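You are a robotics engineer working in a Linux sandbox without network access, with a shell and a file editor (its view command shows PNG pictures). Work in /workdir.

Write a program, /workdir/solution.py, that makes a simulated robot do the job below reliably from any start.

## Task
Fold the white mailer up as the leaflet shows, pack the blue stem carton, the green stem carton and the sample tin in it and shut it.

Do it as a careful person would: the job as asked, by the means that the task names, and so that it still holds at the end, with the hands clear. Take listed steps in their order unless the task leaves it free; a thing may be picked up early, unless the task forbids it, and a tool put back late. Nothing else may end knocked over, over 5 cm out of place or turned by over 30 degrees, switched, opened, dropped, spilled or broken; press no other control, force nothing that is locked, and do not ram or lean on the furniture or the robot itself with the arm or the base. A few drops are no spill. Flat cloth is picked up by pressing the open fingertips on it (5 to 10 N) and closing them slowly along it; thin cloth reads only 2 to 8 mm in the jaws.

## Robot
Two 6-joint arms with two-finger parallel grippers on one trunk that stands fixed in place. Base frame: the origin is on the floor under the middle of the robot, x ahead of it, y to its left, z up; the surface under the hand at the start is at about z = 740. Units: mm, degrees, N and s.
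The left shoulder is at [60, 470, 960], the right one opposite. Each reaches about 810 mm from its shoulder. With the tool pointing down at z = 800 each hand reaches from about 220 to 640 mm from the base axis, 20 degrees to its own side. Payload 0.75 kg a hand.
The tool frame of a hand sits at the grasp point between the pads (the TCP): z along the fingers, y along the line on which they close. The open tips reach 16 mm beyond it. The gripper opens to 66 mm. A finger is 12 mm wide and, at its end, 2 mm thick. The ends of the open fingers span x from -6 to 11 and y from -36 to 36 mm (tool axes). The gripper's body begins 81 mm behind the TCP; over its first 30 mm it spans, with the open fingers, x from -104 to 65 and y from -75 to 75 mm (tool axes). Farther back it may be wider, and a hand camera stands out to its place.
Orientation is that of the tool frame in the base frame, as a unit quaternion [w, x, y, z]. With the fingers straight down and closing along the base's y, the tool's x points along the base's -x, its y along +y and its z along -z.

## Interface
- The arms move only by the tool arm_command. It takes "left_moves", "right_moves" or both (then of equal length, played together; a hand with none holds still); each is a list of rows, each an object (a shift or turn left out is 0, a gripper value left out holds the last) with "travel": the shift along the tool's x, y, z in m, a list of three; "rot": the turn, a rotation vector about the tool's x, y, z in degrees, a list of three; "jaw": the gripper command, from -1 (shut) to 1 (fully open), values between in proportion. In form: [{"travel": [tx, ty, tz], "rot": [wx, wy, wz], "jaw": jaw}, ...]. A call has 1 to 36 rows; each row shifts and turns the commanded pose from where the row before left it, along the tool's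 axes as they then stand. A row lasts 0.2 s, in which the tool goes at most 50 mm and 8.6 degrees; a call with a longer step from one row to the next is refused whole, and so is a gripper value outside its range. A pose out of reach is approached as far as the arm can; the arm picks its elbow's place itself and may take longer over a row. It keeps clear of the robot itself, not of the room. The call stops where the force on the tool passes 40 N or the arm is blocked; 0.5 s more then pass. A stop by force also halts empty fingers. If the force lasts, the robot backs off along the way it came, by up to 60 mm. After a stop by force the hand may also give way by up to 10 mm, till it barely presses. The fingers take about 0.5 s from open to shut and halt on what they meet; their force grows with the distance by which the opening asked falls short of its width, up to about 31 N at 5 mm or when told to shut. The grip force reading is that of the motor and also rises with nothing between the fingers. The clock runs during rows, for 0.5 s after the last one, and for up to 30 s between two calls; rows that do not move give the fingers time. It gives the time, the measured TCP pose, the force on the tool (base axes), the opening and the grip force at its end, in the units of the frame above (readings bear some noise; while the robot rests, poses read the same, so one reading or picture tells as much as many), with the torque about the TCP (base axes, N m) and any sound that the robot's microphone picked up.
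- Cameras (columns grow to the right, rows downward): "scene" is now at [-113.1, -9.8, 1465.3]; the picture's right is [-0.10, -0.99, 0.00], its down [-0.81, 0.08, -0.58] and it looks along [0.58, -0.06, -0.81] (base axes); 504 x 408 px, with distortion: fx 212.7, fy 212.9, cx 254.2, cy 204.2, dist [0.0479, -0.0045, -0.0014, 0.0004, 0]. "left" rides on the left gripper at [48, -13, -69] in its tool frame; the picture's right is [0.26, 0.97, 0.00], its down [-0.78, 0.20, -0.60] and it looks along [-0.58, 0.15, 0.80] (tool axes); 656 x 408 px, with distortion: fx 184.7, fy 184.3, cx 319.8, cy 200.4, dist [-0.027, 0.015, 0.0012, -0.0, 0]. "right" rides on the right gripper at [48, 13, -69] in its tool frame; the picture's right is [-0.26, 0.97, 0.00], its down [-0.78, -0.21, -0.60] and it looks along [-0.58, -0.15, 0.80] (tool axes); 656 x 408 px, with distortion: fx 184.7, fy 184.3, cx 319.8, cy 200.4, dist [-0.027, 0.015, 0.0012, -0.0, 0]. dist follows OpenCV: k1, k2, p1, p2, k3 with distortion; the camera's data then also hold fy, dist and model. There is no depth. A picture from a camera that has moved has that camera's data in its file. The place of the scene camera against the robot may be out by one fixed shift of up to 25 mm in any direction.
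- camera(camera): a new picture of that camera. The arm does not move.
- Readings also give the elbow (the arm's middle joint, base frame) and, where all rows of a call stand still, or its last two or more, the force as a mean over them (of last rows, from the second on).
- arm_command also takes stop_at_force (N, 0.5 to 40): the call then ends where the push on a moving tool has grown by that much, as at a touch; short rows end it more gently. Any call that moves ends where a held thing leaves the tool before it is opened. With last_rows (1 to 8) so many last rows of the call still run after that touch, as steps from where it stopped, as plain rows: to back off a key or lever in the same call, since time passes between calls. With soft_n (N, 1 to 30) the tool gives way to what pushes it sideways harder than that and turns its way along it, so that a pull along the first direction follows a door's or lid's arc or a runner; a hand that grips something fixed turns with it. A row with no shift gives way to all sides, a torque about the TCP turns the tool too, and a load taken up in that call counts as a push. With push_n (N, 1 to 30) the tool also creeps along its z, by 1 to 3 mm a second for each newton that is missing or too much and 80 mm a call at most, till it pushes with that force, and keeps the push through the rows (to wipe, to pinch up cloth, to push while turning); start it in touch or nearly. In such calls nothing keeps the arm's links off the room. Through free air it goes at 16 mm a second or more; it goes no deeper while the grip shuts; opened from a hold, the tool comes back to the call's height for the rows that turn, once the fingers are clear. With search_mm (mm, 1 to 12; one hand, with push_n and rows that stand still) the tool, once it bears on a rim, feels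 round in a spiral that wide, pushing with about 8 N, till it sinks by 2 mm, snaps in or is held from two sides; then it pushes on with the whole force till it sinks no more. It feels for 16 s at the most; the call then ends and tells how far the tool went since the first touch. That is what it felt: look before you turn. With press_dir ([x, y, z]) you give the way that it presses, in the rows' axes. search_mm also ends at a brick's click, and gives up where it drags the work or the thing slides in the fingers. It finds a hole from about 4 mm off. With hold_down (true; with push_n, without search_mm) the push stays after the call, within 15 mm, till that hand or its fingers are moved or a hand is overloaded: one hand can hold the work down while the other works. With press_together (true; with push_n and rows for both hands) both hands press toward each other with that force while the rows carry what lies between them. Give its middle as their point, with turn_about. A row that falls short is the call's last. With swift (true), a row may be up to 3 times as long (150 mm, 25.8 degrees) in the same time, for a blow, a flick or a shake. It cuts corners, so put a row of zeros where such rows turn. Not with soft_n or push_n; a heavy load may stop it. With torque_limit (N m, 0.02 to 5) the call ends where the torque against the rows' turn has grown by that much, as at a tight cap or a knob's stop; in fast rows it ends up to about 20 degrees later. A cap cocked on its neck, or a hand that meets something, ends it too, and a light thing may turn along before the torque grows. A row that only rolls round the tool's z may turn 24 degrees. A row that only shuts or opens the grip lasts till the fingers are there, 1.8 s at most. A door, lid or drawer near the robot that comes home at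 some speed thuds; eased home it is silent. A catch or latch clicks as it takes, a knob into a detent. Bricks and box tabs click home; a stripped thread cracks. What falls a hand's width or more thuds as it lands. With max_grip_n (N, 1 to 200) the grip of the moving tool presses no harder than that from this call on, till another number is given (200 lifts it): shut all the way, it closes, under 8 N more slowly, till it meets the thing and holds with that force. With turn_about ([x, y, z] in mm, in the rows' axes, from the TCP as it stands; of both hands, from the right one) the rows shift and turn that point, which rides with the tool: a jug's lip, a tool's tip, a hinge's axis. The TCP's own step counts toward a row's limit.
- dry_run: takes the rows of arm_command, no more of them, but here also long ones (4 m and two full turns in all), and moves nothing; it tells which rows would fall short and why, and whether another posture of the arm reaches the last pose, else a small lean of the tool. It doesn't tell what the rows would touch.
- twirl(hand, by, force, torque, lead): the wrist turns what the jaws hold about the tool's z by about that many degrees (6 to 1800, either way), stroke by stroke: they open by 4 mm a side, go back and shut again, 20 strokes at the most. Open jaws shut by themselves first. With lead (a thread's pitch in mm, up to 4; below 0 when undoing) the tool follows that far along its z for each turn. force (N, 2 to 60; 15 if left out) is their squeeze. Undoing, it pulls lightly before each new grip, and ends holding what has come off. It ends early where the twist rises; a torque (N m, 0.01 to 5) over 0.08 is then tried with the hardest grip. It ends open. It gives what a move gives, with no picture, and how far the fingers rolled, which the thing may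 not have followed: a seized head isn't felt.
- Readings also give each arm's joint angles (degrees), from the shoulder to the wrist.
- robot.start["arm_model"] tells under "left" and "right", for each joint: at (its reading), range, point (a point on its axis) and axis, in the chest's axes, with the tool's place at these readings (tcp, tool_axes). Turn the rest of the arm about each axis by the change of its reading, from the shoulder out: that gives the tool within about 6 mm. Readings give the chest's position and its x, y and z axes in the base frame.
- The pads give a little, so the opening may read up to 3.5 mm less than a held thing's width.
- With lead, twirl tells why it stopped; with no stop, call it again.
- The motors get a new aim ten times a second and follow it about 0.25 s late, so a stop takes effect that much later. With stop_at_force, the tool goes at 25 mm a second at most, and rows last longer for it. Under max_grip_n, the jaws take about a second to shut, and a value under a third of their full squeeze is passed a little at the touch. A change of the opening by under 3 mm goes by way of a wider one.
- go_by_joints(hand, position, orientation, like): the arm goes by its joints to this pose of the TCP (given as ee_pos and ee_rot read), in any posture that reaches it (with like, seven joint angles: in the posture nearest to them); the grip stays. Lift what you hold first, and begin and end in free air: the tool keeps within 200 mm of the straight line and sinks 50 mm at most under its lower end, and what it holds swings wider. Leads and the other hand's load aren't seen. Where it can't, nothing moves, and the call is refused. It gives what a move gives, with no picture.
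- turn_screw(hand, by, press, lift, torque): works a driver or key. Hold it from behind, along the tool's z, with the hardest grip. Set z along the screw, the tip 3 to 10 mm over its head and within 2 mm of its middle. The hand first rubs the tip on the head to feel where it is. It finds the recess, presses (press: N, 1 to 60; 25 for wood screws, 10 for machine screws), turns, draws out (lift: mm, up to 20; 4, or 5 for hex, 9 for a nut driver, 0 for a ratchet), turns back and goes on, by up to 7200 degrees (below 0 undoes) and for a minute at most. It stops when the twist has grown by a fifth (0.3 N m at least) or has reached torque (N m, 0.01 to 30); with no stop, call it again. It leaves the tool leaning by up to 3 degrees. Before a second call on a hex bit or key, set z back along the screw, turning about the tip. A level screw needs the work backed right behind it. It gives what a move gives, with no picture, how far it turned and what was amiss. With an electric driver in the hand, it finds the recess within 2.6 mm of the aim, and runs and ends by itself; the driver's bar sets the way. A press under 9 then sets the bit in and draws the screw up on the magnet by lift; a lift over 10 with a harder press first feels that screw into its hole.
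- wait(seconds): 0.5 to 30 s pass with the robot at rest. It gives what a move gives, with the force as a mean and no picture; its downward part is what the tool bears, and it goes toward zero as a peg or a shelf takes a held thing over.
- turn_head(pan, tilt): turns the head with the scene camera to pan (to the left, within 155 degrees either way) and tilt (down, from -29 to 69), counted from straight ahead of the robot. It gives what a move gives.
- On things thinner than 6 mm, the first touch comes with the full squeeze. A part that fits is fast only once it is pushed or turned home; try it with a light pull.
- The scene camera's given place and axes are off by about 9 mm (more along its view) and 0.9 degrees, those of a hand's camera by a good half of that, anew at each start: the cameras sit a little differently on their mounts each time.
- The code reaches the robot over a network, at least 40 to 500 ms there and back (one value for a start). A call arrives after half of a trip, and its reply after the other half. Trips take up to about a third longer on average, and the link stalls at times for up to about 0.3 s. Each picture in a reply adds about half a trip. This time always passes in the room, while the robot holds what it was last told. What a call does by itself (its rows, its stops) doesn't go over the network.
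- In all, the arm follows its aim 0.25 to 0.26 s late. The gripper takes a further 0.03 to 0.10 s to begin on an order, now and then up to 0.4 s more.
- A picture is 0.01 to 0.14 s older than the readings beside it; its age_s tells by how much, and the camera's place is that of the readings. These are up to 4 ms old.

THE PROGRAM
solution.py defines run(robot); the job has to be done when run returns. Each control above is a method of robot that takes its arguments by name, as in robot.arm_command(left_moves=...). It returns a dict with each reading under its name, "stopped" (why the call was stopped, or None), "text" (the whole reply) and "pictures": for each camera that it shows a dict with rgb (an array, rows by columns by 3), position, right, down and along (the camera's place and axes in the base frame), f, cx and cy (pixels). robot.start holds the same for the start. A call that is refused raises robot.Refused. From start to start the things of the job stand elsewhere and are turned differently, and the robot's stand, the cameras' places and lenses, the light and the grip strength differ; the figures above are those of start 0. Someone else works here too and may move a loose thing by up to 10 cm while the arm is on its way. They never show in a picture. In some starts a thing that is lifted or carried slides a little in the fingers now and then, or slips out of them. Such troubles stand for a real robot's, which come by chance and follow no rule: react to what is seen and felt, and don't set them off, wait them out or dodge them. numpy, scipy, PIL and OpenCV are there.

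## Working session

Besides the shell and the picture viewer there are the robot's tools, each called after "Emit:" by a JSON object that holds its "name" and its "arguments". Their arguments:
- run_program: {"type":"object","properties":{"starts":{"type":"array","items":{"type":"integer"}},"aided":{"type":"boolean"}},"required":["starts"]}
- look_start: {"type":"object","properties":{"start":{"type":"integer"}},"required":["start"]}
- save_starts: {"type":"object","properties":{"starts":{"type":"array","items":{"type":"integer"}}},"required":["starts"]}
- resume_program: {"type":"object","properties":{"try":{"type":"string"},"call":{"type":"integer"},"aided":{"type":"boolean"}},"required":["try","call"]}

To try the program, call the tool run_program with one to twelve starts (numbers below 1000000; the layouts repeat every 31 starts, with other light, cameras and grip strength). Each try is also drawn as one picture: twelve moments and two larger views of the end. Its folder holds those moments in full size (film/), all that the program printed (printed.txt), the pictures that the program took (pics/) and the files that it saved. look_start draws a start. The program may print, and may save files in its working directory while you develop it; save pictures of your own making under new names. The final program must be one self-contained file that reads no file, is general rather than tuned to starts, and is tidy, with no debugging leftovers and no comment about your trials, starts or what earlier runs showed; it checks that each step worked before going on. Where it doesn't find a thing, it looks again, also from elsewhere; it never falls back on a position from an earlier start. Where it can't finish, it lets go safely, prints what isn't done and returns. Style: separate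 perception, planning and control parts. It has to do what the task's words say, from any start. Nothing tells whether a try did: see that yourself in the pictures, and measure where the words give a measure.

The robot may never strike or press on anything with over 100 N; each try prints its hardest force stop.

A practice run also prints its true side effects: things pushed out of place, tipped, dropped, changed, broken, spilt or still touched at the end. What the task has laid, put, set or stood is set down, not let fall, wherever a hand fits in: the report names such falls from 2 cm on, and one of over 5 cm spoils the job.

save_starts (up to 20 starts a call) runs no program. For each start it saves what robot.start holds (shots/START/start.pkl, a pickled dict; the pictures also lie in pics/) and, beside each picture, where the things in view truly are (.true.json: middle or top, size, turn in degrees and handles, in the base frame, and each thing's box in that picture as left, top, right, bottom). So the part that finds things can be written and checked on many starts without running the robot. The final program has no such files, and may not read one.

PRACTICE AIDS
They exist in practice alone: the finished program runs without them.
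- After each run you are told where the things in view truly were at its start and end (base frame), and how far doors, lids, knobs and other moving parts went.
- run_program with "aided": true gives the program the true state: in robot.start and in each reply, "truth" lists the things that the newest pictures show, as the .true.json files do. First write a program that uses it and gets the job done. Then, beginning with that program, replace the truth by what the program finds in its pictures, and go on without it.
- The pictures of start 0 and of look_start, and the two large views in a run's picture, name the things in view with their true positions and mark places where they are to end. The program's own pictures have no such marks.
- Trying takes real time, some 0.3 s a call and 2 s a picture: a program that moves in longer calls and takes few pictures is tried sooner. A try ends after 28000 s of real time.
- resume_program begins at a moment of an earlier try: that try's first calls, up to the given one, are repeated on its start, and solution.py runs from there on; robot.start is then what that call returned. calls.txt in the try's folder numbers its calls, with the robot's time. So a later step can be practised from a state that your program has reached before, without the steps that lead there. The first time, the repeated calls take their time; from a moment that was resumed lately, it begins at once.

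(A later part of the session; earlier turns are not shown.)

```bash
cd /workdir; cat src/40_control.py src/55_folds.py
```

```text
# ======================================================================
# Control: soft arms that follow paths of the true fingertips
# ======================================================================

JOINT_STIFFNESS = np.array([4.0, 4.6, 4.0, 0.8, 1.5, 0.5])  # N m per degree
FINEST_STEP = np.array([0.06, 0.1, 0.15, 0.3, 0.25, 0.5])  # degrees
TRIM_RANGE = np.array([10.0, 20.0, 5.0, 2.0, 2.0, 2.0])  # degrees of travel over which a trim fades
FINEST_JAW_STEP = 3.2
ROWS_PER_CALL = 36
FAST, STEADY, SLOW = 36.0, 12.0, 5.0  # mm per row


def reported_tool(reply, hand):
    w, x, y, z = reply[f"{hand}_ee_rot"]
    return pose(reply[f"{hand}_ee_pos"], Rotation.from_quat((x, y, z, w)).as_matrix())


def jaw_command(opening):
    return float(np.clip(2 * opening / FULL_OPENING - 1, -1, 1))


class Arm:
    """One arm's readings and commands; it aims ahead of the sag and friction of its joints."""

    def __init__(self, hand, start):
        self.name = hand
        shoulder = np.add(start["chest position"], start["arm_model"][hand]["point"][1])
        mount = inverse(reported_tool(start, hand) @ TOOL_TO_TIP) @ reported_camera(start["pictures"][hand])
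        self.model = ArmModel(shoulder, mount)
        self.mirror = np.sign(start["arm_model"][hand]["axis"][0][2])
        # How far each joint rests beyond its aim after it went down (first row) or up.
        self.lag_table = np.array([(0.18, 0.0, 0.55, 0.4, 0.45, 0.3), (-0.18, 0.5, -0.3, -0.2, -0.15, -0.3)])
        self.lag_samples = []
        self.in_step = True  # whether the robot's commanded pose is known to be the aim
        self.read(start)
        self.restart()

    def read(self, reply):
        waist, shoulder, _, elbow, roll, pitch, twist = reply[f"{self.name}_joint angles"]
        joints = np.array([waist * self.mirror, shoulder, elbow - 90, roll * self.mirror, pitch, twist * self.mirror])
        hand, jacobian = self.model.jacobian(joints, 0 * self.model.errors)
        miss = difference(reported_tool(reply, self.name) @ TOOL_TO_TIP, hand)
        self.joints = joints + np.linalg.solve(jacobian.T @ jacobian + 4 * np.eye(6), jacobian.T @ miss)
        self.opening = reply[f"{self.name}_grip_width"]

    def restart(self):
        self.aim, self.goal = self.joints.copy(), self.joints.copy()
        self.way, self.push, self.trim = np.zeros(6), np.zeros(3), np.zeros((2, 6))

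    @property
    def pose(self):
        return self.model.hand(self.joints)

    @property
    def goal_pose(self):
        return self.model.hand(self.goal)

    def lifting_lag(self, joints):
        return np.array([0, 0.25 * self.model.weight_torques(joints)[1], 0, 0, 0, 0])

    def learn_lag(self):
        """Refine the lag table after a move through free air."""
        lag = self.joints - self.aim - self.lifting_lag(self.joints) * (self.way < 0)
        self.lag_samples = self.lag_samples or [self.lag_table.copy()] * 2
        self.lag_samples.append(np.where([self.way < -0.99, self.way > 0.99], lag, np.nan))
        middle = np.nanmedian(self.lag_samples, 0)
        self.lag_table = np.nanmean(np.clip(self.lag_samples, middle - 0.5, middle + 0.5), 0)

    def correction(self):
        """The command row that takes out what the last move through free air has missed."""
        wanted = self.goal
        jacobian = self.model.jacobian(wanted)[1] * np.repeat((1.0, 0.5), 3)[:, None]
        miss = np.linalg.solve(jacobian.T @ jacobian + 2 * np.eye(6), jacobian.T @ jacobian @ (self.joints - wanted))
        self.trim += np.where([self.way < -0.99, self.way > 0.99], miss, 0)
        self.goal = np.where(np.abs(miss) > FINEST_STEP, wanted + miss, wanted)
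        return self.row_to(self.aim_for(wanted, self.push))

    def aim_for(self, joints, push):
        """The aim that brings the arm to these joints while it pushes with a force."""
        self.way = np.clip(self.way + (joints - self.goal) / 0.08, -1, 1)
        self.trim *= np.exp(-np.abs(joints - self.goal) / TRIM_RANGE)
        down, up = self.lag_table + self.trim + (self.lifting_lag(joints), np.zeros(6))
        lag = (up + down) / 2 + self.way * (up - down) / 2
        torques = self.model.jacobian(joints)[1][:3].T @ push / RAD / 1000
        self.goal, self.push = joints, push
        return np.clip(joints - lag + torques / JOINT_STIFFNESS, *JOINT_RANGE.T)

    def rows_needed(self, aim):
        step = difference(self.model.tool_as_read(aim), self.model.tool_as_read(self.aim))
        return int(max(np.linalg.norm(step[:3]) / 46, np.linalg.norm(step[3:]) / 8)) + 1

    def row_to(self, aim):
        """A command row, with the aim that it ends at."""
        step = inverse(self.model.tool_as_read(self.aim)) @ self.model.tool_as_read(aim)
        self.aim = aim
        return {"travel": (step[:3, 3] / 1000).tolist(), "rot": turn_vector(step[:3, :3]).tolist()}, aim

    def still_row(self, **orders):
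        return orders, self.aim


class Hands:
    """Moves one hand or both along straight lines between poses."""

    def __init__(self, robot):
        self.robot = robot
        self.arms = {hand: Arm(hand, robot.start) for hand in HANDS}
        self.clicks = 0

    def __getitem__(self, hand):
        return self.arms[hand]

    def take(self, reply):
        for arm in self.arms.values():
            arm.read(reply)
        self.clicks += "".join(re.findall(r"heard: .*", reply["text"])).count("click")
        return reply

    def send(self, rows, **options):
        """Play rows for one hand or both.

        Card that slides out of the jaws stops the rows, and so may a jolt at a
        hand that only holds the work down; neither is a reason to give up.
        """
        done, count, jolts = 0, len(next(iter(rows.values()))), 0
        while done < count:
            moves = {f"{hand}_moves": [row for row, _ in part[done:done + ROWS_PER_CALL]] for hand, part in rows.items()}
            reply = self.take(self.robot.arm_command(**moves, **options))
            stopped = reply["stopped"]
            if stopped and "held thing" not in stopped:
                jolts += 1
                holders = [arm for hand, arm in self.arms.items() if hand not in rows and f"{hand} hand" in stopped and arm.push.any()]
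                if not holders or jolts > 2:
                    self.stand_still()
                    raise StepFailed("a hand met more force than it may")
                holders[0].aim = holders[0].aim_for(holders[0].goal, 0.8 * holders[0].push)
            row = re.search(r"row (\d+)", stopped or "")
            done = min(count, done + (int(row[1]) if row else ROWS_PER_CALL))
            if stopped or "out of reach" in reply["text"]:
                aims = {hand: self[hand].aim for hand in HANDS if stopped and hand not in rows}
                self.aim_at({**aims, **{hand: part[done - 1][1] for hand, part in rows.items()}})

    def stand_still(self):
        for arm in self.arms.values():
            arm.restart()
            arm.aim = arm.aim_for(arm.joints, np.zeros(3))
        self.aim_at({hand: arm.aim for hand, arm in self.arms.items()})

    def aim_at(self, aims):
        """Absolute commands, which make the commanded poses known again."""
        for _ in range(3):
            if all(self.go_by_joints(self[hand], aim) for hand, aim in aims.items()):
                return
        for hand in aims:
            self[hand].in_step = False

    def go_by_joints(self, arm, aim):
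        tool = arm.model.tool_as_read(aim)
        x, y, z, w = Rotation.from_matrix(tool[:3, :3]).as_quat().tolist()
        waist, shoulder, elbow, roll, pitch, twist = (aim * (arm.mirror, 1, 1, arm.mirror, 1, arm.mirror)).tolist()
        try:
            return not self.take(self.robot.go_by_joints(hand=arm.name, position=tool[:3, 3].tolist(), orientation=[w, x, y, z],
                                                         like=[waist, shoulder, 0, elbow + 90, roll, pitch, twist]))["stopped"]
        except self.robot.Refused:
            arm.in_step = False
            return True

    def play(self, joint_paths, pushes=None, opening=None, **options):
        """Lead the hands through their lists of joints, with one opening or with one for each step."""
        rows = {hand: [] for hand in joint_paths}
        steps = list(zip(*joint_paths.values()))
        openings, ordered = np.broadcast_to(np.array(opening, float), len(steps)), np.inf
        for index, together in enumerate(steps):
            push = np.zeros(3) if pushes is None else pushes[index]
            aims = {hand: self[hand].aim_for(joints, push) for hand, joints in zip(rows, together)}
            count = max(self[hand].rows_needed(aim) for hand, aim in aims.items())
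            for hand, aim in aims.items():
                rows[hand] += map(self[hand].row_to, np.linspace(self[hand].aim, aim, count + 1)[1:])
            if abs(openings[index] - ordered) > FINEST_JAW_STEP:
                ordered = openings[index]
                for hand in rows:
                    rows[hand][-count][0]["jaw"] = jaw_command(ordered)
        self.send(rows, **options)

    def follow(self, paths, pace=STEADY, push=(0, 0, 0), opening=None, **options):
        """Lead the hands through their lists of poses; push and opening are given once or for each pose."""
        joint_paths = {hand: [self[hand].goal] for hand in paths}
        waypoints = list(zip(*paths.values()))
        first = self[next(iter(paths))]
        pushes, arrivals = [first.push], [0]
        for targets, force in zip(waypoints, np.broadcast_to(push, (len(waypoints), 3))):
            starts = [self[hand].model.hand(joint_paths[hand][-1]) for hand in paths]
            steps = [difference(target, start) for target, start in zip(targets, starts)]
            count = int(max(max(np.linalg.norm(step[:3]) / pace, np.linalg.norm(step[3:]) / 4.5) for step in steps)) + 1
            pushes += [pushes[-1] + (force - pushes[-1]) * min(1, index / min(count, 3)) for index in range(1, count + 1)]
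            arrivals.append(arrivals[-1] + count)
            for hand, start, step in zip(paths, starts, steps):
                for index in range(1, count + 1):
                    model = self[hand].model
                    joints = model.within_range(model.solve(nudged(start, step * index / count), joint_paths[hand][-1]))
                    if joints is None:
                        raise StepFailed(f"the {hand} hand cannot reach that far")
                    joint_paths[hand].append(joints)
        if np.ndim(opening):
            opening = np.interp(np.arange(1, len(pushes)), arrivals, np.r_[first.opening, opening])
        self.play({hand: path[1:] for hand, path in joint_paths.items()}, pushes[1:], opening, **options)

    def move(self, hand, *poses, **options):
        self.follow({hand: poses}, **options)

    def swing(self, hand, route, opening=None):
        """Go through free air by way of the given postures."""
        arm = self[hand]
        self.play({hand: arm.model.joint_path(route, 28.0, 5.5)[1:] + [route[-1]] * 2}, opening=opening)
        if arm.in_step:
            arm.learn_lag()
        else:
            arm.in_step = True
            self.aim_at({hand: arm.aim})

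    def settle(self, hand, tolerance=1.0, tries=3):
        """Correct a hand in free air until its fingertips are where they were sent."""
        arm = self[hand]
        for _ in range(tries):
            if np.linalg.norm(difference(arm.pose, arm.goal_pose)[:3]) > tolerance:
                self.send({hand: [arm.correction(), arm.still_row()]})

    def lean_on(self, hand, force):
        """Press with a steady force where the hand stands.  At rest the joints' friction fades."""
        arm = self[hand]
        arm.way, arm.trim = 0 * arm.way, 0 * arm.trim
        self.play({hand: [arm.goal] * 5}, np.linspace(arm.push, force, 4)[[1, 2, 3, 3, 3]])

    def restart_at(self, hand, target):
        arm = self[hand]
        joints = arm.model.posture(target)
        way = np.sign(joints - arm.joints)
        self.aim_at({hand: joints})
        arm.restart()
        arm.aim, arm.way = joints, way

    def rest(self, seconds=0.5):
        self.take(self.robot.wait(seconds=seconds))

    def grip(self, hand, opening, **options):
        self.send({hand: [self[hand].still_row(jaw=jaw_command(opening)), self[hand].still_row()]}, **options)

    def close_gently(self, hand, opening):
        openings = np.linspace(self[hand].opening, opening, max(2, int(abs(self[hand].opening - opening) / 3.5) + 1))
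        self.send({hand: [self[hand].still_row(jaw=jaw_command(value), travel=[0, 0, 1e-6]) for value in openings[1:]]})
# ======================================================================
# Planning: the folds
# ======================================================================
# Spots, leans and headings are given as for the right hand.

WAY = {"front": -1, "back": 1}


class Stroke:
    """The way of shut fingers that push a panel round its crease.

    Tables give, against the panel's angle, the spot that is touched, the hand's lean, the
    share of the folding force that the arm aims ahead for, and how other creases give way.
    """

    def __init__(self, mailer, hand, name, spots, leans, effort, giving=(), face=-1):
        self.mailer, self.hand, self.name, self.face = mailer, hand, name, face
        self.spots, self.leans, self.effort, self.giving = spots, leans, effort, dict(giving)

    def spot(self, angle):
        return blend(self.spots, angle) * (SIDE[self.hand], 1)

    def state(self, angle):
        return self.mailer.changed({self.name: angle, **{name: blend(table, angle) for name, table in self.giving.items()}})

    def pose(self, angle):
        return touching(self.state(angle), self.name, self.spot(angle), leaning(self.hand, *blend(self.leans, angle)), self.face)

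    def force(self, angle):
        return -self.face * blend(self.effort, angle) * folding_force(self.state(angle), self.name, self.name, self.spot(angle))


def wall_stroke(mailer, wall):
    if wall == "back":
        return Stroke(mailer, "right", wall, {0: (10, 110)}, {0: (22, 20, 180)}, {0: 1})
    return Stroke(mailer, "right", wall, {0: (-42, -108)}, {0: (12, -50, 180)}, {60: 0, 100: 1, 135: 1.2, 150: 1.3})


def ear_stroke(mailer, hand, wall):
    name = f"{hand} {wall} ear"
    leans = {"back": {0: (50, 5, 152), 90: (48, -6, 160), 148: (46, -17, 155)},
             "front": {0: (38, 10, 170), 90: (42, -5, 185), 148: (25, 0, 180)}}[wall]
    giving = {wall: {min(mailer[name], 20): mailer[wall], 40: 93, 90: 89, 148: 80} if mailer[name] < 40 else {0: mailer[wall]}}
    # The fingers climb on a front ear, which keeps its lower edge from jamming on the floor.
    spots = {"back": {0: (123, 80)}, "front": {-15: (124, -69), 70: (123, -82), 110: (123, -80)}}[wall]
    return Stroke(mailer, hand, name, spots, leans, {0: 0, 140: 1.4}, giving)


def wing_stroke(mailer, hand):
    name = f"{hand} wing"
    sway = {0: 0, 15: 9, 60: 6, 90: 0, 140: -7} if mailer[name] < 30 else {mailer[name]: 0, 140: -7}
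    return Stroke(mailer, hand, name, {0: (118, 160)}, {0: (55, 28, 180), 90: (55, 10, 180), 148: (58, 0, 180)},
                  {0: 0, 40: 1}, {"lid": {angle: mailer["lid"] + by for angle, by in sway.items()}})


def lid_back_stroke(mailer, hand):
    return Stroke(mailer, hand, "lid", {0: (55, 200)}, {-65: (36, -60, 300), 0: (42, -90, 320)}, {-15: 1, 0: 0}, face=1)


def lid_down_stroke(mailer, hand):
    return Stroke(mailer, hand, "lid", {0: (26, 210)}, {0: (62, 19, 270), 60: (25, 10, 270)}, {0: 0, 10: 1})


def wall_angle(mailer, wall, hand_pose):
    """The angle at which a wall stands when the fingertips bear on its outer face."""
    _, y, z = (inverse(mailer.frame) @ hand_pose)[:3, 3]
    return bearing((WAY[wall] * y - FLOOR_Y, z)) + 2.7


def viewpoint(mailer, hand):
    """A hand's pose from which its camera sees the walls or, once the tuck flap is creased, the lid."""
    if mailer["tuck"] > 40:
        return mailer.frame @ pose((SIDE[hand] * 180, -55, 145), leaning(hand, 60, 14, 180))
    height = 110 if not 40 < mailer[f"{hand} outer"] < 80 else 150
    return mailer.frame @ pose((SIDE[hand] * 190, 0, height), leaning(hand, 35, 0, 180))


WEDGE_STANCE = attitude((-1.45, 0, -1), -Y_AXIS)
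WEDGE_Y = {"front": -109, "back": 103}


def wedging(mailer, x, y, z):
    """The right hand's pose with the tip of its lower finger at a point, ready to slide under the card."""
    return mailer.frame @ fingertip_at(np.array((x, y, z), float), WEDGE_STANCE, FULL_OPENING, -UP)


def prying(mailer, wall, angle, x):
    """The right hand's pose with its lower finger behind a rising wall."""
    rotation = turn(X_AXIS * WAY[wall] * 0.6 * max(0, angle - 15)) @ WEDGE_STANCE
    return touching(mailer.changed({wall: angle}), wall, (x, WEDGE_Y[wall]), rotation, opening=FULL_OPENING)


def laying_back_wall(mailer):
    """Poses that hook the right hand behind the lid and lay it over with the back wall, and their pushes."""
    def hook(back, gap=13):
        frame = mailer.changed({"back": back, "lid": mailer["lid"] + (back - first) / 5}).panel_frames()["tuck"]
        rotation = mailer.frame[:3, :3] @ leaning("right", *blend({40: (58, HOME["yaw"] - mailer["yaw"] - 26), 90: (32, 0)}, back))
        return pose(apply(frame, (48, 279.2, -HALF_THICK)) + 36 * rotation[:, 2] + gap * mailer.frame[:3, 1], rotation)

    first = mailer["back"]
    path = [hook(first, 26)] + [hook(back) for back in angles_between(first, max(first, 90), 15)]
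    path += [touching(mailer.changed({"back": back, "lid": lid}), name, (10, y), leaning("right", 22, 20))
             for back, lid, name, y in ((115, 8, "tuck", 234), (124, 8, "lid", 204), (134, 6, "lid", 164),
                                        (141, 3, "lid", 129), (143, 0, "back", 110))]
    return path, np.outer([0] * (len(path) - 4) + [1, 2, 4, 6], -UP)


def righting(mailer, hand, wall, angle, gap=0.0):
    """A hand's pose with its fingertips behind a wall that leans outward, or behind the lid on it."""
    name, spot, lean = {"front": ("front", (55, -110, -5.5), (30, 0, 180)), "back": ("lid", (62, 215, -9.5), (42, 10, 180))}[wall]
    point = apply(mailer.changed({wall: angle}).panel_frames()[name], np.multiply(spot, (SIDE[hand], 1, 1)) - gap * UP)
    return pose(point, mailer.frame[:3, :3] @ leaning(hand, *lean))


def with_side(mailer, hand, outer, hem):
    return mailer.changed({f"{hand} outer": outer, f"{hand} top": hem / 2, f"{hand} inner": hem / 2})


def rolling(mailer, hand, outer, hem):
    """Pose and opening with one fingertip on the inner wall and the other behind the outer wall."""
    frame = inverse(mailer.frame) @ with_side(mailer, hand, outer, hem).panel_frames()[f"{hand} inner"]
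    tip = apply(frame, (SIDE[hand] * 204, -7, -HALF_THICK - np.interp(hem, (0, 90), (2, 1))))
    tilt = np.interp(hem, (100, 170), (22, 0))
    span = (FLOOR_X + HALF_THICK + WALL * np.cos(outer * RAD) - abs(tip[0])) / np.cos(tilt * RAD)
    opening = FULL_OPENING if hem < 90 else min(FULL_OPENING, span)
    rotation = turn(X_AXIS * 11) @ leaning(hand, tilt, 0, np.interp(outer, (45, 90), (65, 90)))
    return mailer.frame @ fingertip_at(tip, rotation, opening, -SIDE[hand] * X_AXIS), opening


def rolling_force(mailer, hand, hem):
    inner = f"{hand} inner"
    return folding_force(with_side(mailer, hand, 90, hem), inner, inner, (SIDE[hand] * 204, 0)) * (1 if hem <= 90 else UP)


def hooking_side(mailer, hand, outer, gap):
    """A hand's pose with its inner finger outside the free edge of a side that stands half up."""
    outward = SIDE[hand] * mailer.frame[:3, 0]
    edge = apply(mailer.changed({f"{hand} outer": outer}).panel_frames()[f"{hand} inner"], (SIDE[hand] * 220, 0, -HALF_THICK))
    rotation = rolling(mailer, hand, outer, 0)[0][:3, :3] @ turn(SIDE[hand] * UP * np.interp(outer, (30, 60), (15, 0)))
    return fingertip_at(edge + gap * outward - 22 * UP, rotation, FULL_OPENING, -outward)


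def clamping_side(mailer, hand, x, tilt):
    """A hand's pose with its fingertips low down on both faces of a rolled side wall."""
    return mailer.frame @ pose((SIDE[hand] * x, -7, 6), turn(X_AXIS * 11) @ leaning(hand, tilt, 0, 90))


# Spot, lean and opening of a hand on top of a finished side wall.
ON_SIDE_WALL = (81.5, -18), (28, 0, 180), 48
BEFORE_WING = (81, -24), (36, 5, 180), 36
BESIDE_LID = (84, 0), (42, 0, 270), 0
STEEP_ON_SIDE = (84, -24), (25, 0, 90), 0


def pressing_side(mailer, hand, hold):
    spot, lean, opening = hold
    return shifted(pressing(mailer, hand, spot, leaning(hand, *lean), opening), (WALL - 0.5) * UP)


def astride_front(mailer, hand, height):
    """A hand's pose with its fingertips on both sides of the front wall; higher up it leans away from the lid."""
    rotation = turn(X_AXIS * min(16, 0.45 * height)) @ leaning(hand, 18, 0, 180)
    y = -FLOOR_Y - height * np.cos(mailer["front"] * RAD) + min(3, height / 10)
    return shifted(pressing(mailer, hand, (-12, y), rotation, 0), height * UP)


def pinching_tuck(mailer, hand, lid, tuck, depth=30):
    """A hand's pose with the tuck flap between its fingers, which reach in from the side."""
    frame = mailer.changed({"lid": lid, "tuck": tuck}).panel_frames()["tuck"]
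    return frame @ pose((SIDE[hand] * (72 - depth), 260, 0), attitude(-SIDE[hand] * X_AXIS, Y_AXIS))


# Angles of the lid and the tuck flap, the finger's depth on the flap, and the hand's tilt.
TUCKING = (50, 95, 34, 14), (51, 108, 34, 16), (52, 117, 34, 18), (58, 115, 33, 20), (63, 111, 30, 22), (68, 106, 25, 22)
LID_PRESS_OPENING = 50.0


def straddling(mailer, hand, lid, tuck, depth, tilt):
    """Pose, opening and push with one fingertip on the lid and the other that far down the tuck flap."""
    state = mailer.changed({"lid": lid, "tuck": tuck})
    frames, spot = state.panel_frames(), (SIDE[hand] * 20, PANELS["tuck"].pivot[1] + depth)
    rotation = mailer.frame[:3, :3] @ leaning(hand, tilt, -90, 180)
    across, normal = mailer.frame[:3, :3] @ turn(X_AXIS * tilt) @ Y_AXIS, frames["lid"][:3, 2]
    tip = apply(frames["tuck"], (*spot, -HALF_THICK))
    opening = (apply(frames["lid"], (0, 200, -HALF_THICK)) - tip) @ normal / (across @ normal)
    push = (0.7 * folding_force(state, "tuck", "tuck", spot)
            + np.clip((lid - 50) / 20, 0, 1) * folding_force(state, "lid", "lid", (0, 175)))
    return pose(tip + across * opening / 2, rotation), opening, push


def pressing_lid(mailer, hand, angle):
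    """A hand's pose with its rear finger on the lid and the other in front of the mailer."""
    y, tilt = blend({72: (190, 18), 80: (203, 14), 86: (205, 10)}, angle)
    return touching(mailer.changed({"lid": angle}), "lid", (SIDE[hand] * 20, y), leaning(hand, tilt, -90, 180),
                    opening=LID_PRESS_OPENING)
```

```bash
cd /workdir; cat src/00_head.py src/10_card.py src/15_things.py
```

```text
"""Fold the white mailer, pack two stem cartons and a tin in it, and shut it.

The file has five parts: models (the card and the arms), perception, control,
planning, and the job itself.  Lengths are in mm, angles in degrees, forces in N.
"""
import contextlib
import copy
import functools
import re

import cv2
import numpy as np
from scipy.ndimage import gaussian_filter, gaussian_filter1d, map_coordinates, maximum_filter1d
from scipy.optimize import least_squares
from scipy.spatial import ConvexHull
from scipy.spatial.distance import cdist
from scipy.spatial.transform import Rotation

TABLE_Z = 740.0
TABLE_CORNERS = (200.0, -640.0), (720.0, 260.0)
STAND_X, STAND_Z = 200.0, 833.0  # the upper front edge of the robot's own stand
HANDS = ("left", "right")
OTHER = {"left": "right", "right": "left"}
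X_AXIS, Y_AXIS, UP = np.eye(3)
RAD = np.pi / 180
ATTEMPTS = 5


class StepFailed(Exception):
    """A step of the job could not be done."""


def unit(v):
    v = np.asarray(v, float)
    return v / np.maximum(np.linalg.norm(v, axis=-1, keepdims=True), 1e-9)


def dot(a, b):
    return (a * b).sum(-1)


def turn(vector):
    """Rotation matrix of a rotation vector in degrees."""
    return cv2.Rodrigues(np.asarray(vector, float) * RAD)[0]


def turn_vector(matrix):
    return Rotation.from_matrix(matrix).as_rotvec() / RAD


def pose(position=(0, 0, 0), rotation=np.eye(3)):
    result = np.eye(4)
    result[:3, :3], result[:3, 3] = rotation, position
    return result


def inverse(frame):
    return pose(-frame[:3, 3] @ frame[:3, :3], frame[:3, :3].T)


def apply(frame, points):
    return np.asarray(points, float) @ frame[:3, :3].T + frame[:3, 3]


def nudged(frame, step):
    """The frame shifted by step[:3] and turned in place by step[3:]."""
    return pose(frame[:3, 3] + step[:3], turn(step[3:]) @ frame[:3, :3])


def difference(frame, other):
    """The step that nudges `other` onto `frame`."""
    return np.r_[frame[:3, 3] - other[:3, 3], turn_vector(frame[:3, :3] @ other[:3, :3].T)]


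def shifted(frame, shift):
    return pose(frame[:3, 3] + shift, frame[:3, :3])


def backed(frame, length):
    return shifted(frame, -length * frame[:3, 2])


def distance(frame, other):
    return np.linalg.norm((frame - other)[:3, 3])


def heading(angle):
    return np.array([np.cos(angle * RAD), np.sin(angle * RAD), 0.0])


def bearing(vector):
    return np.arctan2(vector[1], vector[0]) / RAD


def blend(table, key):
    """A table's value at a key, interpolated between its entries."""
    keys = sorted(table)
    return np.apply_along_axis(lambda values: np.interp(key, keys, values), 0, [table[each] for each in keys])[()]


def wrapped(angle, period=360.0):
    return (angle + period / 2) % period - period / 2


def cuboid(xs, ys, zs):
    return np.array([(x, y, z) for x in xs for y in ys for z in zs], float)


def filled(block, count):
    """Points on the lines between all corners of a block."""
    share = np.linspace(0, 1, count)[:, None, None, None]
    return np.unique((share * block[:, None] + (1 - share) * block[None]).reshape(-1, 3).round(3), axis=0)
# ======================================================================
# Models: the mailer
# ======================================================================
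# The mailer's frame lies in the middle of its floor: x to the right, y toward
# the lid, z up.  Outlines and creases are given on the flat blank.

HALF_THICK = 1.5
FLOOR_X, FLOOR_Y, WALL = 88.3, 54.0, 63.0
EAR_X, INNER_X, LID_X = 84.8, 81.6, 77.0
LID_LENGTH, TUCK_LENGTH, INNER_LENGTH = 105.3, 57.0, 61.8
CREASE_STRENGTH = 1.8  # N mm of torque for each mm of a crease
SETTING_TIME = 4.0  # seconds for which a fold is held to take
SIDE = {"left": -1, "right": 1}


class Panel:
    """A rigid panel that turns about its crease with its parent; 90 is folded."""

    def __init__(self, parent, pivot, axis, outline):
        self.parent = parent
        self.pivot, self.axis = np.r_[pivot, 0.0], np.r_[axis, 0.0]
        outline = np.array(outline, float)
        anticlockwise = cv2.contourArea(outline.astype(np.float32), True) > 0
        self.outline = outline if anticlockwise else outline[::-1]
        hull = cv2.convexHull(self.outline.astype(np.float32))[:, 0].astype(float)
        self.normals = unit(np.roll(hull, -1, 0) - hull)[:, ::-1] * (1, -1)
        self.offsets = (self.normals * hull).sum(1)

    def outside_by(self, points):
        return (points[..., :2] @ self.normals.T - self.offsets).max(-1)


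def build_panels():
    def both_halves(half):
        return half + [(-x, y) for x, y in reversed(half)]

    lid_y = FLOOR_Y + WALL
    tuck_y = lid_y + LID_LENGTH
    panels = {
        "floor": Panel(None, (0, 0), (0, 0), both_halves([(FLOOR_X, -FLOOR_Y), (FLOOR_X, FLOOR_Y)])),
        "front": Panel("floor", (0, -FLOOR_Y), (-1, 0), both_halves(
            [(3.5, -107), (8.5, -111), (10.5, -117), (EAR_X, -117), (EAR_X, -FLOOR_Y)])),
        "back": Panel("floor", (0, FLOOR_Y), (1, 0), both_halves([(EAR_X, FLOOR_Y), (EAR_X, lid_y)])),
        "lid": Panel("back", (0, lid_y), (1, 0), both_halves([(LID_X, lid_y), (LID_X, tuck_y)])),
        "tuck": Panel("lid", (0, tuck_y), (1, 0), both_halves(
            [(73, tuck_y), (72.3, 262), (65.6, 273.6), (55, 279.2)])),
    }
    ear = [(EAR_X, 57.2), (131, 57.2), (135.1, 61), (135.1, 99.2), (110, 113.7), (EAR_X, 115.3)]
    wing = [(LID_X, 119), (88, 121.7), (100, 127.9), (111, 137.1), (122, 150.3), (131.2, 164),
            (131.2, 196.8), (LID_X, 215.4)]
    strips = [("outer", "floor", FLOOR_X, 55.6, 151.5, 55.6), ("top", "outer", 151.5, 51.8, 158.2, 51.6),
              ("inner", "top", 158.2, 51.6, 220.0, 48.7)]
    for side, sign in SIDE.items():
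        axis = (0, -sign)
        for wall, way in (("front", -1), ("back", 1)):
            panels[f"{side} {wall} ear"] = Panel(wall, (sign * EAR_X, 0), axis, np.multiply(ear, (sign, way)))
        panels[f"{side} wing"] = Panel("lid", (sign * LID_X, 0), axis, np.multiply(wing, (sign, 1)))
        for name, parent, x0, y0, x1, y1 in strips:
            outline = np.multiply([(x0, -y0), (x1, -y1), (x1, y1), (x0, y0)], (sign, 1))
            parent = parent if parent == "floor" else f"{side} {parent}"
            panels[f"{side} {name}"] = Panel(parent, (sign * x0, 0), axis, outline)
    return panels


PANELS = build_panels()
SLOTS = [np.array([(-2.3, -11.2), (-2.3, 11.2), (2.3, 11.2), (2.3, -11.2)]) + (x, y)
         for x in (-81.9, 81.9) for y in (-28.4, 28.4)]
PLACE = ("x", "y", "z", "roll", "pitch", "yaw")
CREASES = tuple(PANELS)[1:]
FREEDOMS = PLACE + CREASES


class Mailer(dict):
    """Where the mailer lies and how far each of its creases is folded."""

    def __init__(self, values=()):
        super().__init__(dict.fromkeys(FREEDOMS, 0.0), z=TABLE_Z + HALF_THICK)
        self.update(values)

    def changed(self, values):
        return Mailer({**self, **values})

    @property
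    def frame(self):
        rotation = turn((self["roll"], self["pitch"], 0)) @ turn(UP * self["yaw"])
        return pose((self["x"], self["y"], self["z"]), rotation)

    def panel_frames(self):
        """For each panel, the map from the flat blank to the world."""
        frames = {"floor": self.frame}
        for name in CREASES:
            panel = PANELS[name]
            rotation = turn(panel.axis * self[name])
            frames[name] = frames[panel.parent] @ pose(panel.pivot - rotation @ panel.pivot, rotation)
        return frames
# ======================================================================
# Models: the things to pack
# ======================================================================


class Thing:
    """A carton or the tin; its place is the middle of its underside, with x along its length."""

    def __init__(self, name, size, colour=None):
        self.name, self.colour, self.place = name, colour, None
        self.length, self.width, self.height = size

    @property
    def is_round(self):
        return self.length == self.width

    def block(self, place=None):
        if self.is_round:
            corners = [heading(angle) * self.width / 2 + UP * z for angle in range(0, 360, 45) for z in (0, self.height)]
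        else:
            corners = cuboid((-0.5, 0.5), (-0.5, 0.5), (0, 1)) * (self.length, self.width, self.height)
        return apply(self.place if place is None else place, corners)


def things_to_pack():
    return [Thing("blue stem carton", (100, 34, 18), "blue"), Thing("green stem carton", (100, 34, 18), "green"),
            Thing("sample tin", (41, 41, 17))]
```

```bash
cd /workdir; cat src/30_vision.py
```

```text
# ======================================================================
# Perception: pictures, and the mailer's edges in them
# ======================================================================

EDGE_SPACING = 3.5


def reported_camera(picture):
    left, _, right = np.linalg.svd(np.c_[picture["right"], picture["down"], picture["along"]])
    return pose(picture["position"], left @ right)


def slopes_of(image, blur):
    """The image's gradient, with strong edges levelled off."""
    slopes = np.array([gaussian_filter(image, blur, order=order) for order in ((0, 1), (1, 0))]) * blur
    return slopes / (np.hypot(*slopes) + 0.04)


class View:
    """A picture with its camera's place and a mask of what the robot hides."""

    def __init__(self, picture, camera, spread):
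        self.rgb = np.asarray(picture["rgb"])
        self.shade = np.log(gaussian_filter(self.rgb.mean(2), 0.6) + 40)
        self.focal = np.array([picture["f"], picture.get("fy", picture["f"])])
        self.centre = np.array([picture["cx"], picture["cy"]])
        self.distortion = np.array(picture.get("dist", np.zeros(5)), float)
        self.camera, self.reported = camera, reported_camera(picture)
        self.spread = np.repeat(spread, 3).astype(float)
        self.robot_depth = np.full(self.shade.shape, np.inf, np.float32)
        self.filtered = {}

    def slopes(self, blur):
        if ("slopes", blur) not in self.filtered:
            self.filtered["slopes", blur] = slopes_of(self.shade, blur)
        return self.filtered["slopes", blur]

    def brownness(self, blur):
        """From 0 to 1: how much browner than its surroundings each pixel is."""
        if ("brown", blur) not in self.filtered:
            red, _, blue = np.moveaxis(self.rgb + 15.0, 2, 0)
            tint = gaussian_filter(np.log(red / blue), 0.8 * blur)
            around = cv2.medianBlur(np.clip(tint * 200 + 100, 0, 255).astype(np.uint8), 31) / 200 - 0.5
            self.filtered["brown", blur] = np.clip((tint - around - 0.02) / 0.2, 0, 1)
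        return self.filtered["brown", blur]

    def with_shade(self, shade):
        other = copy.copy(self)
        other.shade, other.filtered = shade, {}
        return other

    def pixels(self, points, camera=None):
        local = apply(inverse(self.camera if camera is None else camera), points)
        depth = np.maximum(local[..., 2], np.hypot(local[..., 0], local[..., 1]) / 2.6 + 1e-6)
        x, y = local[..., 0] / depth, local[..., 1] / depth
        k1, k2, p1, p2, k3 = self.distortion
        r2 = x * x + y * y
        radial = 1 + r2 * (k1 + r2 * (k2 + r2 * k3))
        return np.stack([x * radial + 2 * p1 * x * y + p2 * (r2 + 2 * x * x),
                         y * radial + 2 * p2 * x * y + p1 * (r2 + 2 * y * y)], -1) * self.focal + self.centre

    def hide(self, blocks, margin=3):
        """Note convex blocks of the robot that may stand in front of things."""
        share = np.linspace(0, 1, 9)[:, None, None, None]
        for block in blocks:
            points = (share * block[:, None] + (1 - share) * block[None]).reshape(-1, 3)
            local = apply(inverse(self.camera), points)
            ahead = local[:, 2] > 1
            if ahead.sum() < 3:
                continue
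            hull = cv2.convexHull(np.round(self.pixels(points[ahead])).astype(np.int32))
            cover = cv2.fillConvexPoly(np.zeros(self.shade.shape, np.uint8), hull, 1)
            cover = cv2.polylines(cover, [hull], True, 1, 2 * margin) > 0
            self.robot_depth[cover] = np.minimum(self.robot_depth[cover], np.linalg.norm(local[ahead], axis=1).min())

    def shows(self, points, camera=None):
        """Which points lie in the picture and not behind the robot."""
        camera = self.camera if camera is None else camera
        column, row = np.moveaxis(np.round(self.pixels(points, camera)).astype(int), -1, 0)
        height, width = self.shade.shape
        inside = (column > 2) & (column < width - 3) & (row > 2) & (row < height - 3)
        depth = self.robot_depth[row.clip(0, height - 1), column.clip(0, width - 1)]
        return inside & (np.linalg.norm(points - camera[:3, 3], axis=-1) < depth)

    def across(self, points, along, outward, camera=None):
        """Pixels of edge points, and the edges' outward normals in the picture."""
        pixels = self.pixels(points, camera)
        normals = unit(self.pixels(points + along, camera) - pixels)[:, ::-1] * (1, -1)
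        flip = np.sign(((self.pixels(points + outward, camera) - pixels) * normals).sum(1))
        return pixels, normals * flip[:, None]


def sample(image, pixels):
    return map_coordinates(image, [pixels[..., 1], pixels[..., 0]], order=1, mode="nearest")


def outline_samples(outline, spacing):
    """Points along a closed anticlockwise outline, with their tangents and outward normals."""
    points, tangents = [], []
    for start, end in zip(outline, np.roll(outline, -1, 0)):
        count = max(1, round(np.linalg.norm(end - start) / spacing))
        points += [start + (end - start) * (index + 0.5) / count for index in range(count)]
        tangents += [unit(end - start)] * count
    points, tangents = (np.pad(np.array(part), ((0, 0), (0, 1))) for part in (points, tangents))
    return points, tangents, np.cross(tangents, UP)


class CardEdges:
    """Sample points on the cut edges and creases of all panels."""

    def __init__(self):
        parts, names = [], list(PANELS)
        for index, (name, panel) in enumerate(PANELS.items()):
            for outline in [panel.outline] + (SLOTS if name == "floor" else []):
                points, along, outward = outline_samples(outline, EDGE_SPACING)
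                neighbour = np.full(len(points), -1)
                for key, other in PANELS.items():
                    if key == panel.parent or other.parent == name:
                        neighbour[other.outside_by(points + 0.5 * outward) < 0] = names.index(key)
                parts.append((points, along, outward, neighbour, np.full(len(points), index)))
        self.points, self.along, self.outward, self.neighbour, self.panel = map(np.concatenate, zip(*parts))
        self.moved_by = np.zeros((len(PANELS), len(CREASES)), bool)
        for index, name in enumerate(PANELS):
            while name != "floor":
                self.moved_by[index, CREASES.index(name)] = True
                name = PANELS[name].parent

    def panels_moved_by(self, creases):
        return self.moved_by[:, [CREASES.index(name) for name in creases]].any(1)


EDGES = CardEdges()
ALL_PANELS = np.ones(len(PANELS), bool)


def card_on_rays(frames, eye, points, own_panels):
    """Which points have another panel in front of them, and which have one behind them."""
    before, behind = np.zeros((2, len(points)), bool)
    for index, (name, frame) in enumerate(frames.items()):
        start, ends = (eye - frame[:3, 3]) @ frame[:3, :3], (points - frame[:3, 3]) @ frame[:3, :3]
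        share = start[2] / (start[2] - ends[:, 2] + 1e-9)
        hit = PANELS[name].outside_by(start + (ends - start) * share[:, None]) < np.where(share < 1, 1.0, -1.0)
        hit &= (share > 0) & (own_panels != index).all(0)
        before |= hit & (share < 1)
        behind |= hit & (share >= 1)
    return before, behind


class Contours:
    """The edge samples of some panels that a camera should see.

    A cut edge shows as a dark brown band, so the picture grows darker from
    the panel's face onto the band, and from any card behind onto it too.
    """

    def __init__(self, frames, view, camera, panels=ALL_PANELS):
        eye, stack = camera[:3, 3], np.array(list(frames.values()))
        own = stack[EDGES.panel]
        along, outward, middle = (np.einsum("nij,nj->ni", own[:, :3, :3], part)
                                  for part in (EDGES.along, EDGES.outward, EDGES.points))
        middle = middle + own[:, :3, 3]
        sight = unit(eye - middle)
        face = own[:, :3, 2] * np.sign(dot(sight, own[:, :3, 2]))[:, None]
        cut = EDGES.neighbour < 0
        corner = ~cut & (dot(sight, own[:, :3, 2]) < 0) & (dot(sight, stack[EDGES.neighbour, :3, 2]) > 0)
        band = cut * dot(sight, outward) * 2 * HALF_THICK * view.focal[0] / np.linalg.norm(eye - middle, axis=1)
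        near = np.flatnonzero(panels[EDGES.panel] & ((cut | corner) & (dot(sight, face) > 0.12) | (band > 1.5)))
        index = np.r_[near, np.flatnonzero(panels[EDGES.panel] & (band > 1.5) & (middle[:, 2] > TABLE_Z + 8))]
        side = np.where(np.arange(len(index)) < len(near), 1, -1)[:, None]
        bulge = np.where(corner[:, None], unit(face + outward - sight * dot(sight, face + outward)[:, None]), face)
        points = middle[index] + side * HALF_THICK * bulge[index]
        outward = side * (outward - face * (band > 0)[:, None])[index]
        hidden, on_card = card_on_rays(frames, eye, points, np.array([EDGES.panel[index], EDGES.neighbour[index]]))
        from_face = (side[:, 0] > 0) & (dot(sight, face) > 0.12)[index]
        darker = np.where(from_face, (band[index] > 0.7) | ~on_card & (face[index, 2] > 0.8), on_card)
        keep = ~hidden & view.shows(points, camera)
        self.view, self.camera = view, camera
        self.panel, self.points, self.darker = EDGES.panel[index[keep]], points[keep], darker[keep]
        self.pixels, self.normals = view.across(self.points, along[index[keep]], outward[keep], camera)
        lengths = np.linalg.norm(view.pixels(self.points + along[index[keep]] * EDGE_SPACING, camera) - self.pixels, axis=1)
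        self.weights = np.clip(lengths / 3, 0, 1) * np.where(darker | ~on_card, 1, 0.4)[keep]
        self.bands = middle[index[keep & (side[:, 0] < 0)]]

    def support(self, blur, motions=np.eye(4)[None]):
        """How well the picture bears the contours out, after each of some rigid motions."""
        def moved(points):
            return self.view.pixels(points @ motions[:, :3, :3].transpose(0, 2, 1) + motions[:, None, :3, 3], self.camera)

        slopes = np.stack([sample(slope, moved(self.points)) for slope in self.view.slopes(blur)], -1)
        drop, skew = -dot(slopes, self.normals), np.abs(dot(slopes, self.normals[:, ::-1] * (1, -1)))
        evidence = np.maximum(drop, -np.where(self.darker, 0.4, 0.7) * drop) - 0.4 * skew - 0.25
        brown = np.sqrt(sample(self.view.brownness(blur), moved(self.bands))) - 0.4
        return evidence @ self.weights + 1.5 * brown.sum(1)


def find_steps(view, pixels, normals, reach, darker=True):
    """Along each normal, the offset and strength of the best step in brightness."""
    pitch = 0.25 if reach < 5 else 0.5
    offsets = np.arange(-reach - 1, reach + 1.01, pitch)
    profiles = np.exp(sample(view.shade, pixels[:, None] + normals[:, None] * offsets[:, None]))
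    slopes = -gaussian_filter1d(profiles, 0.5 / pitch, axis=1, order=1, mode="nearest") / pitch
    slopes = np.where(np.reshape(darker, (-1, 1)), slopes, np.abs(slopes)) / profiles.max(1, keepdims=True)
    peaks = np.zeros_like(slopes)
    peaks[:, 1:-1] = slopes[:, 1:-1] * (slopes[:, 1:-1] >= np.maximum(slopes[:, :-2], slopes[:, 2:]))
    best = (np.sqrt(peaks.clip(0, 0.12)) * np.exp(-0.4 * (offsets / reach) ** 2)).argmax(1)
    return offsets[best], peaks[np.arange(len(best)), best]


def pull_on_points(view, camera, points, normals):
    """How far each pixel moves along its normal when its point moves along x, y and z."""
    pixels = view.pixels(points, camera)
    return np.stack([dot(view.pixels(points + 0.1 * axis, camera) - pixels, normals) * 10 for axis in np.eye(3)], 1)


class Fit:
    """The mailer's model, and the cameras' places, drawn onto the edges in some views."""

    def __init__(self, views, guess, spread, reaches=(10, 7, 5, 3, 2, 2), panels=ALL_PANELS):
        self.views, self.mailer, self.panels = views, Mailer(guess), panels
        self.margins = {}
        self.camera_steps = np.zeros((len(views), 6))
        self.guess = np.array([guess[name] for name in FREEDOMS])
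        spreads = [[spread.get(name, 1e-3) for name in FREEDOMS]] + [view.spread for view in views]
        self.prior = np.concatenate(spreads) ** -2.0
        for reach in reaches:
            self.improve(reach)

    @property
    def cameras(self):
        return [nudged(view.camera, step) for view, step in zip(self.views, self.camera_steps)]

    def improve(self, reach):
        count = len(FREEDOMS)
        values = np.array([self.mailer[name] for name in FREEDOMS])
        self.information = np.diag(self.prior)
        gradient = -self.prior * np.r_[values - self.guess, self.camera_steps.ravel()]
        frames = self.mailer.panel_frames()
        pivots = np.array([apply(frames[name], PANELS[name].pivot) for name in CREASES])
        axes = np.array([frames[name][:3, :3] @ PANELS[name].axis for name in CREASES])
        self.expected, self.found = np.zeros((2, len(PANELS)))
        for number, (view, camera) in enumerate(zip(self.views, self.cameras)):
            seen = Contours(frames, view, camera, self.panels)
            if len(seen.points) == 0:
                continue
            offsets, strength = find_steps(view, seen.pixels, seen.normals, reach, seen.darker)
            pull = pull_on_points(view, camera, seen.points, seen.normals)
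            rows = np.zeros((len(pull), len(self.prior)))
            rows[:, :6] = np.c_[pull, np.cross(seen.points - frames["floor"][:3, 3], pull)]
            swing = np.einsum("nkj,nj->nk", np.cross(axes, seen.points[:, None] - pivots), pull)
            rows[:, 6:count] = swing * EDGES.moved_by[seen.panel]
            rows[:, 3:count] *= RAD
            first = count + 6 * number
            rows[:, first:first + 6] = -np.c_[pull, np.cross(seen.points - camera[:3, 3], pull) * RAD]
            scale = max(0.5, reach / 3)
            weights = seen.weights * np.clip(strength / 0.05, 0, 1) / (1 + (offsets / scale) ** 2) ** 2 / (2 * scale) ** 2
            self.information += rows.T @ (rows * weights[:, None])
            gradient += rows.T @ (weights * offsets)
            self.expected += np.bincount(seen.panel, seen.weights, len(PANELS))
            self.found += np.bincount(seen.panel, seen.weights * (strength > 0.02) * (np.abs(offsets) < 1.3), len(PANELS))
        step = np.linalg.solve(self.information, gradient)
        self.mailer = Mailer(zip(FREEDOMS, values + step[:count]))
        self.camera_steps += step[count:].reshape(-1, 6)

    @property
    def agreement(self):
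        """The share of the edges in view that lie where the model has them."""
        return self.found.sum() / max(self.expected.sum(), 1)

    def confirms(self, name):
        """Whether the edges that a crease moves were seen where the model has them."""
        moved = EDGES.panels_moved_by([name])
        return self.found[moved].sum() > max(8, 0.55 * self.expected[moved].sum()) and self.margins.get(name, np.inf) > 2

    def doubts(self):
        """The creases of the panels that should show but do not."""
        return [name for name, found, expected in zip(CREASES, self.found[1:], self.expected[1:]) if found < 0.5 * (expected - 8)]


def best_place(views, guess, panels, shifts, turns):
    """The mailer after the shift and turn on the table that the views bear out best."""
    steps = cuboid(shifts, shifts, turns)
    frame, contours = guess.frame, [Contours(guess.panel_frames(), view, view.camera, panels) for view in views]
    motions = np.array([nudged(frame, np.array([x, y, 0, 0, 0, yaw])) for x, y, yaw in steps]) @ inverse(frame)
    support = [sum(seen.support(2.0, part) for seen in contours) for part in np.array_split(motions, len(shifts))]
    x, y, yaw = steps[np.argmax(np.concatenate(support))]
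    return guess.changed({"x": guess["x"] + x, "y": guess["y"] + y, "yaw": guess["yaw"] + yaw})


def search_mailer(view, guess, unknown):
    """Find the mailer in a view from afar after it has been moved."""
    known = ~EDGES.panels_moved_by(unknown)
    rough = best_place([view], guess, known, np.arange(-184, 185, 8), np.arange(-44, 45, 4))
    return best_place([view], rough, known, np.arange(-9, 10, 3), np.arange(-6, 7, 2))


def search_creases(fit, guess, ranges):
    """The mailer with the angles that the views bear out best, and by how much each beats its rivals."""
    def scan(mailer, name, unknown):
        angles, panels = np.arange(*ranges[name], 1.5), ~EDGES.panels_moved_by(unknown)
        states = [mailer.changed({name: angle}) for angle in angles]
        support = [sum(Contours(frames, view, camera, panels).support(1.3)[0] for view, camera in zip(fit.views, cameras))
                   for frames in map(Mailer.panel_frames, states)]
        surprise = [sum(abs(state[each] - guess[each]) for each in ranges) / 20 for state in states]
        return angles, states, np.subtract(support, surprise)

    names, cameras = [name for name in CREASES if name in ranges], fit.cameras
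    candidates, margins = [fit.mailer], {}
    for index, name in enumerate(names):
        peaks = []
        for mailer in candidates:
            _, states, merits = scan(mailer, name, names[index + 1:])
            peaks += [(merits[at], states[at]) for at in np.flatnonzero(merits == maximum_filter1d(merits, 7))]
        peaks.sort(key=lambda peak: -peak[0])
        candidates = [state for merit, state in peaks[:3] if merit > peaks[0][0] - 20]
    mailer = candidates[0]
    for name in names:
        angles, states, merits = scan(mailer, name, [])
        mailer = states[merits.argmax()]
        margins[name] = merits.max() - merits[np.abs(angles - mailer[name]) > 8].max()
    return mailer, margins


def refit_mailer(views, guess, ranges):
    """Find the mailer again after it may have strayed; some creases may stand anywhere in a range."""
    def spreads(mailer):
        creases = {name: 3.0 if abs(mailer[name]) > 3 or name in ranges else 1.0 for name in CREASES}
        return {**creases, "x": 3.0, "y": 3.0, "yaw": 1.5}

    known = ~EDGES.panels_moved_by(ranges)
    placed = best_place(views, guess, known, np.linspace(-8, 8, 9), np.linspace(-5, 5, 9))
    mailer, margins = search_creases(Fit(views, placed, spreads(guess), (5, 3, 2), known), guess, ranges)
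    fit = Fit(views, mailer, spreads(mailer), (3, 3, 2, 2))
    fit.margins = margins
    return fit


def find_flat_blank(view):
    """Search the whole table for the outline of the flat blank."""
    cell, half = 4.0, 75
    xs, ys = np.arange(-100, 950, cell), np.arange(-800, 650, cell)
    grid = np.stack([*np.meshgrid(xs, ys), np.full((len(ys), len(xs)), TABLE_Z)], -1)
    slopes = (slopes_of(sample(view.shade, view.pixels(grid)), 1.5) * view.shows(grid)).astype(np.float32)
    beside = EDGES.points + 5 * EDGES.outward
    free = np.all([panel.outside_by(beside) > 0 for panel in PANELS.values()], 0)
    found = []
    for yaw in np.arange(-180, 180, 3.0):
        cells = np.round(EDGES.points[free] @ turn(UP * yaw).T / cell).astype(int) + half
        pattern = np.zeros((2, 2 * half + 1, 2 * half + 1), np.float32)
        pattern[:, cells[:, 1], cells[:, 0]] = -(EDGES.outward[free] @ turn(UP * yaw).T)[:, :2].T
        score = sum(cv2.matchTemplate(slope, part, cv2.TM_CCORR) for slope, part in zip(slopes, pattern))
        row, column = np.unravel_index(score.argmax(), score.shape)
        found.append((score.max() / np.hypot(*pattern).sum(), xs[column + half], ys[row + half], yaw))
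    _, x, y, yaw = max(found)
    return Fit([view], Mailer({"x": x, "y": y, "yaw": yaw}), {"x": 50, "y": 50, "yaw": 10}, (5, 4, 3, 2, 2))


def locate_camera(view, mailer):
    """Find where a hand's camera truly is from the flat blank that it sees."""
    seen = Contours(mailer.panel_frames(), view, view.camera)
    points, normals = seen.points, seen.normals
    slopes = view.slopes(2.5) * np.isinf(view.robot_depth)
    angles = np.arange(-2.5 * view.spread[3], 2.51 * view.spread[3], 1.25)

    def score(step):
        pixels = view.pixels(points[::2], nudged(view.camera, step))
        return -sum(sample(slope, pixels) @ normal for slope, normal in zip(slopes, normals[::2].T))

    view.camera = nudged(view.camera, max((np.r_[0, 0, 0, view.camera[:3, :3] @ lean]
                                           for lean in cuboid(angles, angles, (-6, -3, 0, 3, 6))), key=score))
    view.spread = np.repeat((20.0, 5.0), 3)
    return Fit([view], mailer, {}, (14, 10, 8, 6, 4, 3, 2, 2))


def locate_fingers(views, mount, opening):
    """Find a camera's place on its hand from the outline of the open fingertips."""
    near, far = np.array([4.85, 0, 0]), np.array([-4.85, 0, 0])
    edges = [(near, near + (7.2, 11.9, -30), (1, 1, 0.5)), (far, far + (-10.7, 2.8, -30), (-1, -1, 0)),
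             (near, far, (0, -1, 1))]
    samples = [((start + (end - start) * share + (0, opening / 2, 0)) * (1, side, 1),
                unit(end - start) * (1, side, 1), np.multiply(outward, (1, side, 1)))
               for start, end, outward in edges for side in (-1, 1) for share in np.linspace(0.15, 0.85, 10)]
    points, along, outward = map(np.array, zip(*samples))
    view = views[0].with_shade(np.percentile([other.shade for other in views], 80, axis=0))
    slopes = view.slopes(2.0)
    _, normals = view.across(points, along, -outward, mount)
    shifts = cuboid(*[np.arange(-15, 15.1, 1.0)] * 3)
    pixels = view.pixels(points - shifts[:, None], mount)
    scores = -sum(sample(slope, pixels) @ normal for slope, normal in zip(slopes, normals.T))
    step = np.r_[shifts[scores.argmax()], 0, 0, 0]
    prior = np.repeat((20.0, 1.0), 3) ** -2
    for reach in (4, 3, 2, 2):
        camera = nudged(mount, step)
        pixels, normals = view.across(points, along, -outward, camera)
        offsets, strength = find_steps(view, pixels, normals, reach)
        pull = pull_on_points(view, camera, points, normals)
        rows = -np.c_[pull, np.cross(points - camera[:3, 3], pull) * RAD]
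        weights = np.clip(strength / 0.05, 0, 1) / (1 + offsets ** 2) ** 2
        information = rows.T @ (rows * weights[:, None]) + np.diag(prior)
        step += np.linalg.solve(information, rows.T @ (weights * offsets) - prior * step)
    return nudged(mount, step), information


class Calibration:
    """Learns both arms' errors from where their cameras were found to be."""

    def __init__(self, models, mailer):
        self.models, self.mailer, self.first_guess = models, mailer, mailer
        self.sightings, self.mounts = [], {}

    @staticmethod
    def weight(information, floor):
        covariance = np.linalg.inv(information) + np.diag(np.repeat(floor, 3) ** 2)
        return np.linalg.cholesky(np.linalg.inv(covariance)).T

    def add_sighting(self, hand, joints, fit):
        on_blank = inverse(fit.mailer.frame) @ fit.cameras[0]
        self.sightings.append((hand, joints, on_blank, self.weight(fit.information[-6:, -6:], (0.3, 0.08))))

    def add_mount(self, hand, mount, information):
        self.mounts[hand] = mount, self.weight(information, (0.1, 0.02))

    def unpack(self, values):
        place = {name: self.first_guess[name] + value for name, value in zip(("x", "y", "yaw"), values)}
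        return self.first_guess.changed(place), dict(zip(HANDS, values[3:].reshape(2, -1)))

    def misfit(self, values):
        mailer, errors = self.unpack(values)
        frame = mailer.frame
        parts = [values[:3] / (20, 20, 3)] + [errors[hand] / ArmModel.ERROR_SPREAD for hand in HANDS]
        parts += [weight @ difference(self.models[hand].mount(errors[hand]), mount)
                  for hand, (mount, weight) in self.mounts.items()]
        parts += [weight @ difference(self.models[hand].camera(joints, errors[hand]), frame @ on_blank)
                  for hand, joints, on_blank, weight in self.sightings]
        return np.concatenate(parts)

    def solve(self):
        """Update the arms' models and the blank's place; give each sighting's misfit."""
        place = [self.mailer[name] - self.first_guess[name] for name in ("x", "y", "yaw")]
        values = np.concatenate([place] + [self.models[hand].errors for hand in HANDS])
        for tolerance in (np.inf, 6, 3):
            misfit = self.misfit(values)
            rows = np.array([self.misfit(values + 0.01 * axis) - misfit for axis in np.eye(len(values))]).T * 100
            weights = 1 / np.sqrt(1 + (misfit / tolerance) ** 2)
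            values -= np.linalg.lstsq(rows * weights[:, None], misfit * weights, rcond=None)[0]
        self.mailer, errors = self.unpack(values)
        for hand in HANDS:
            self.models[hand].errors = errors[hand]
        return np.sqrt((self.misfit(values)[-6 * len(self.sightings):].reshape(-1, 6) ** 2).mean(1))
```

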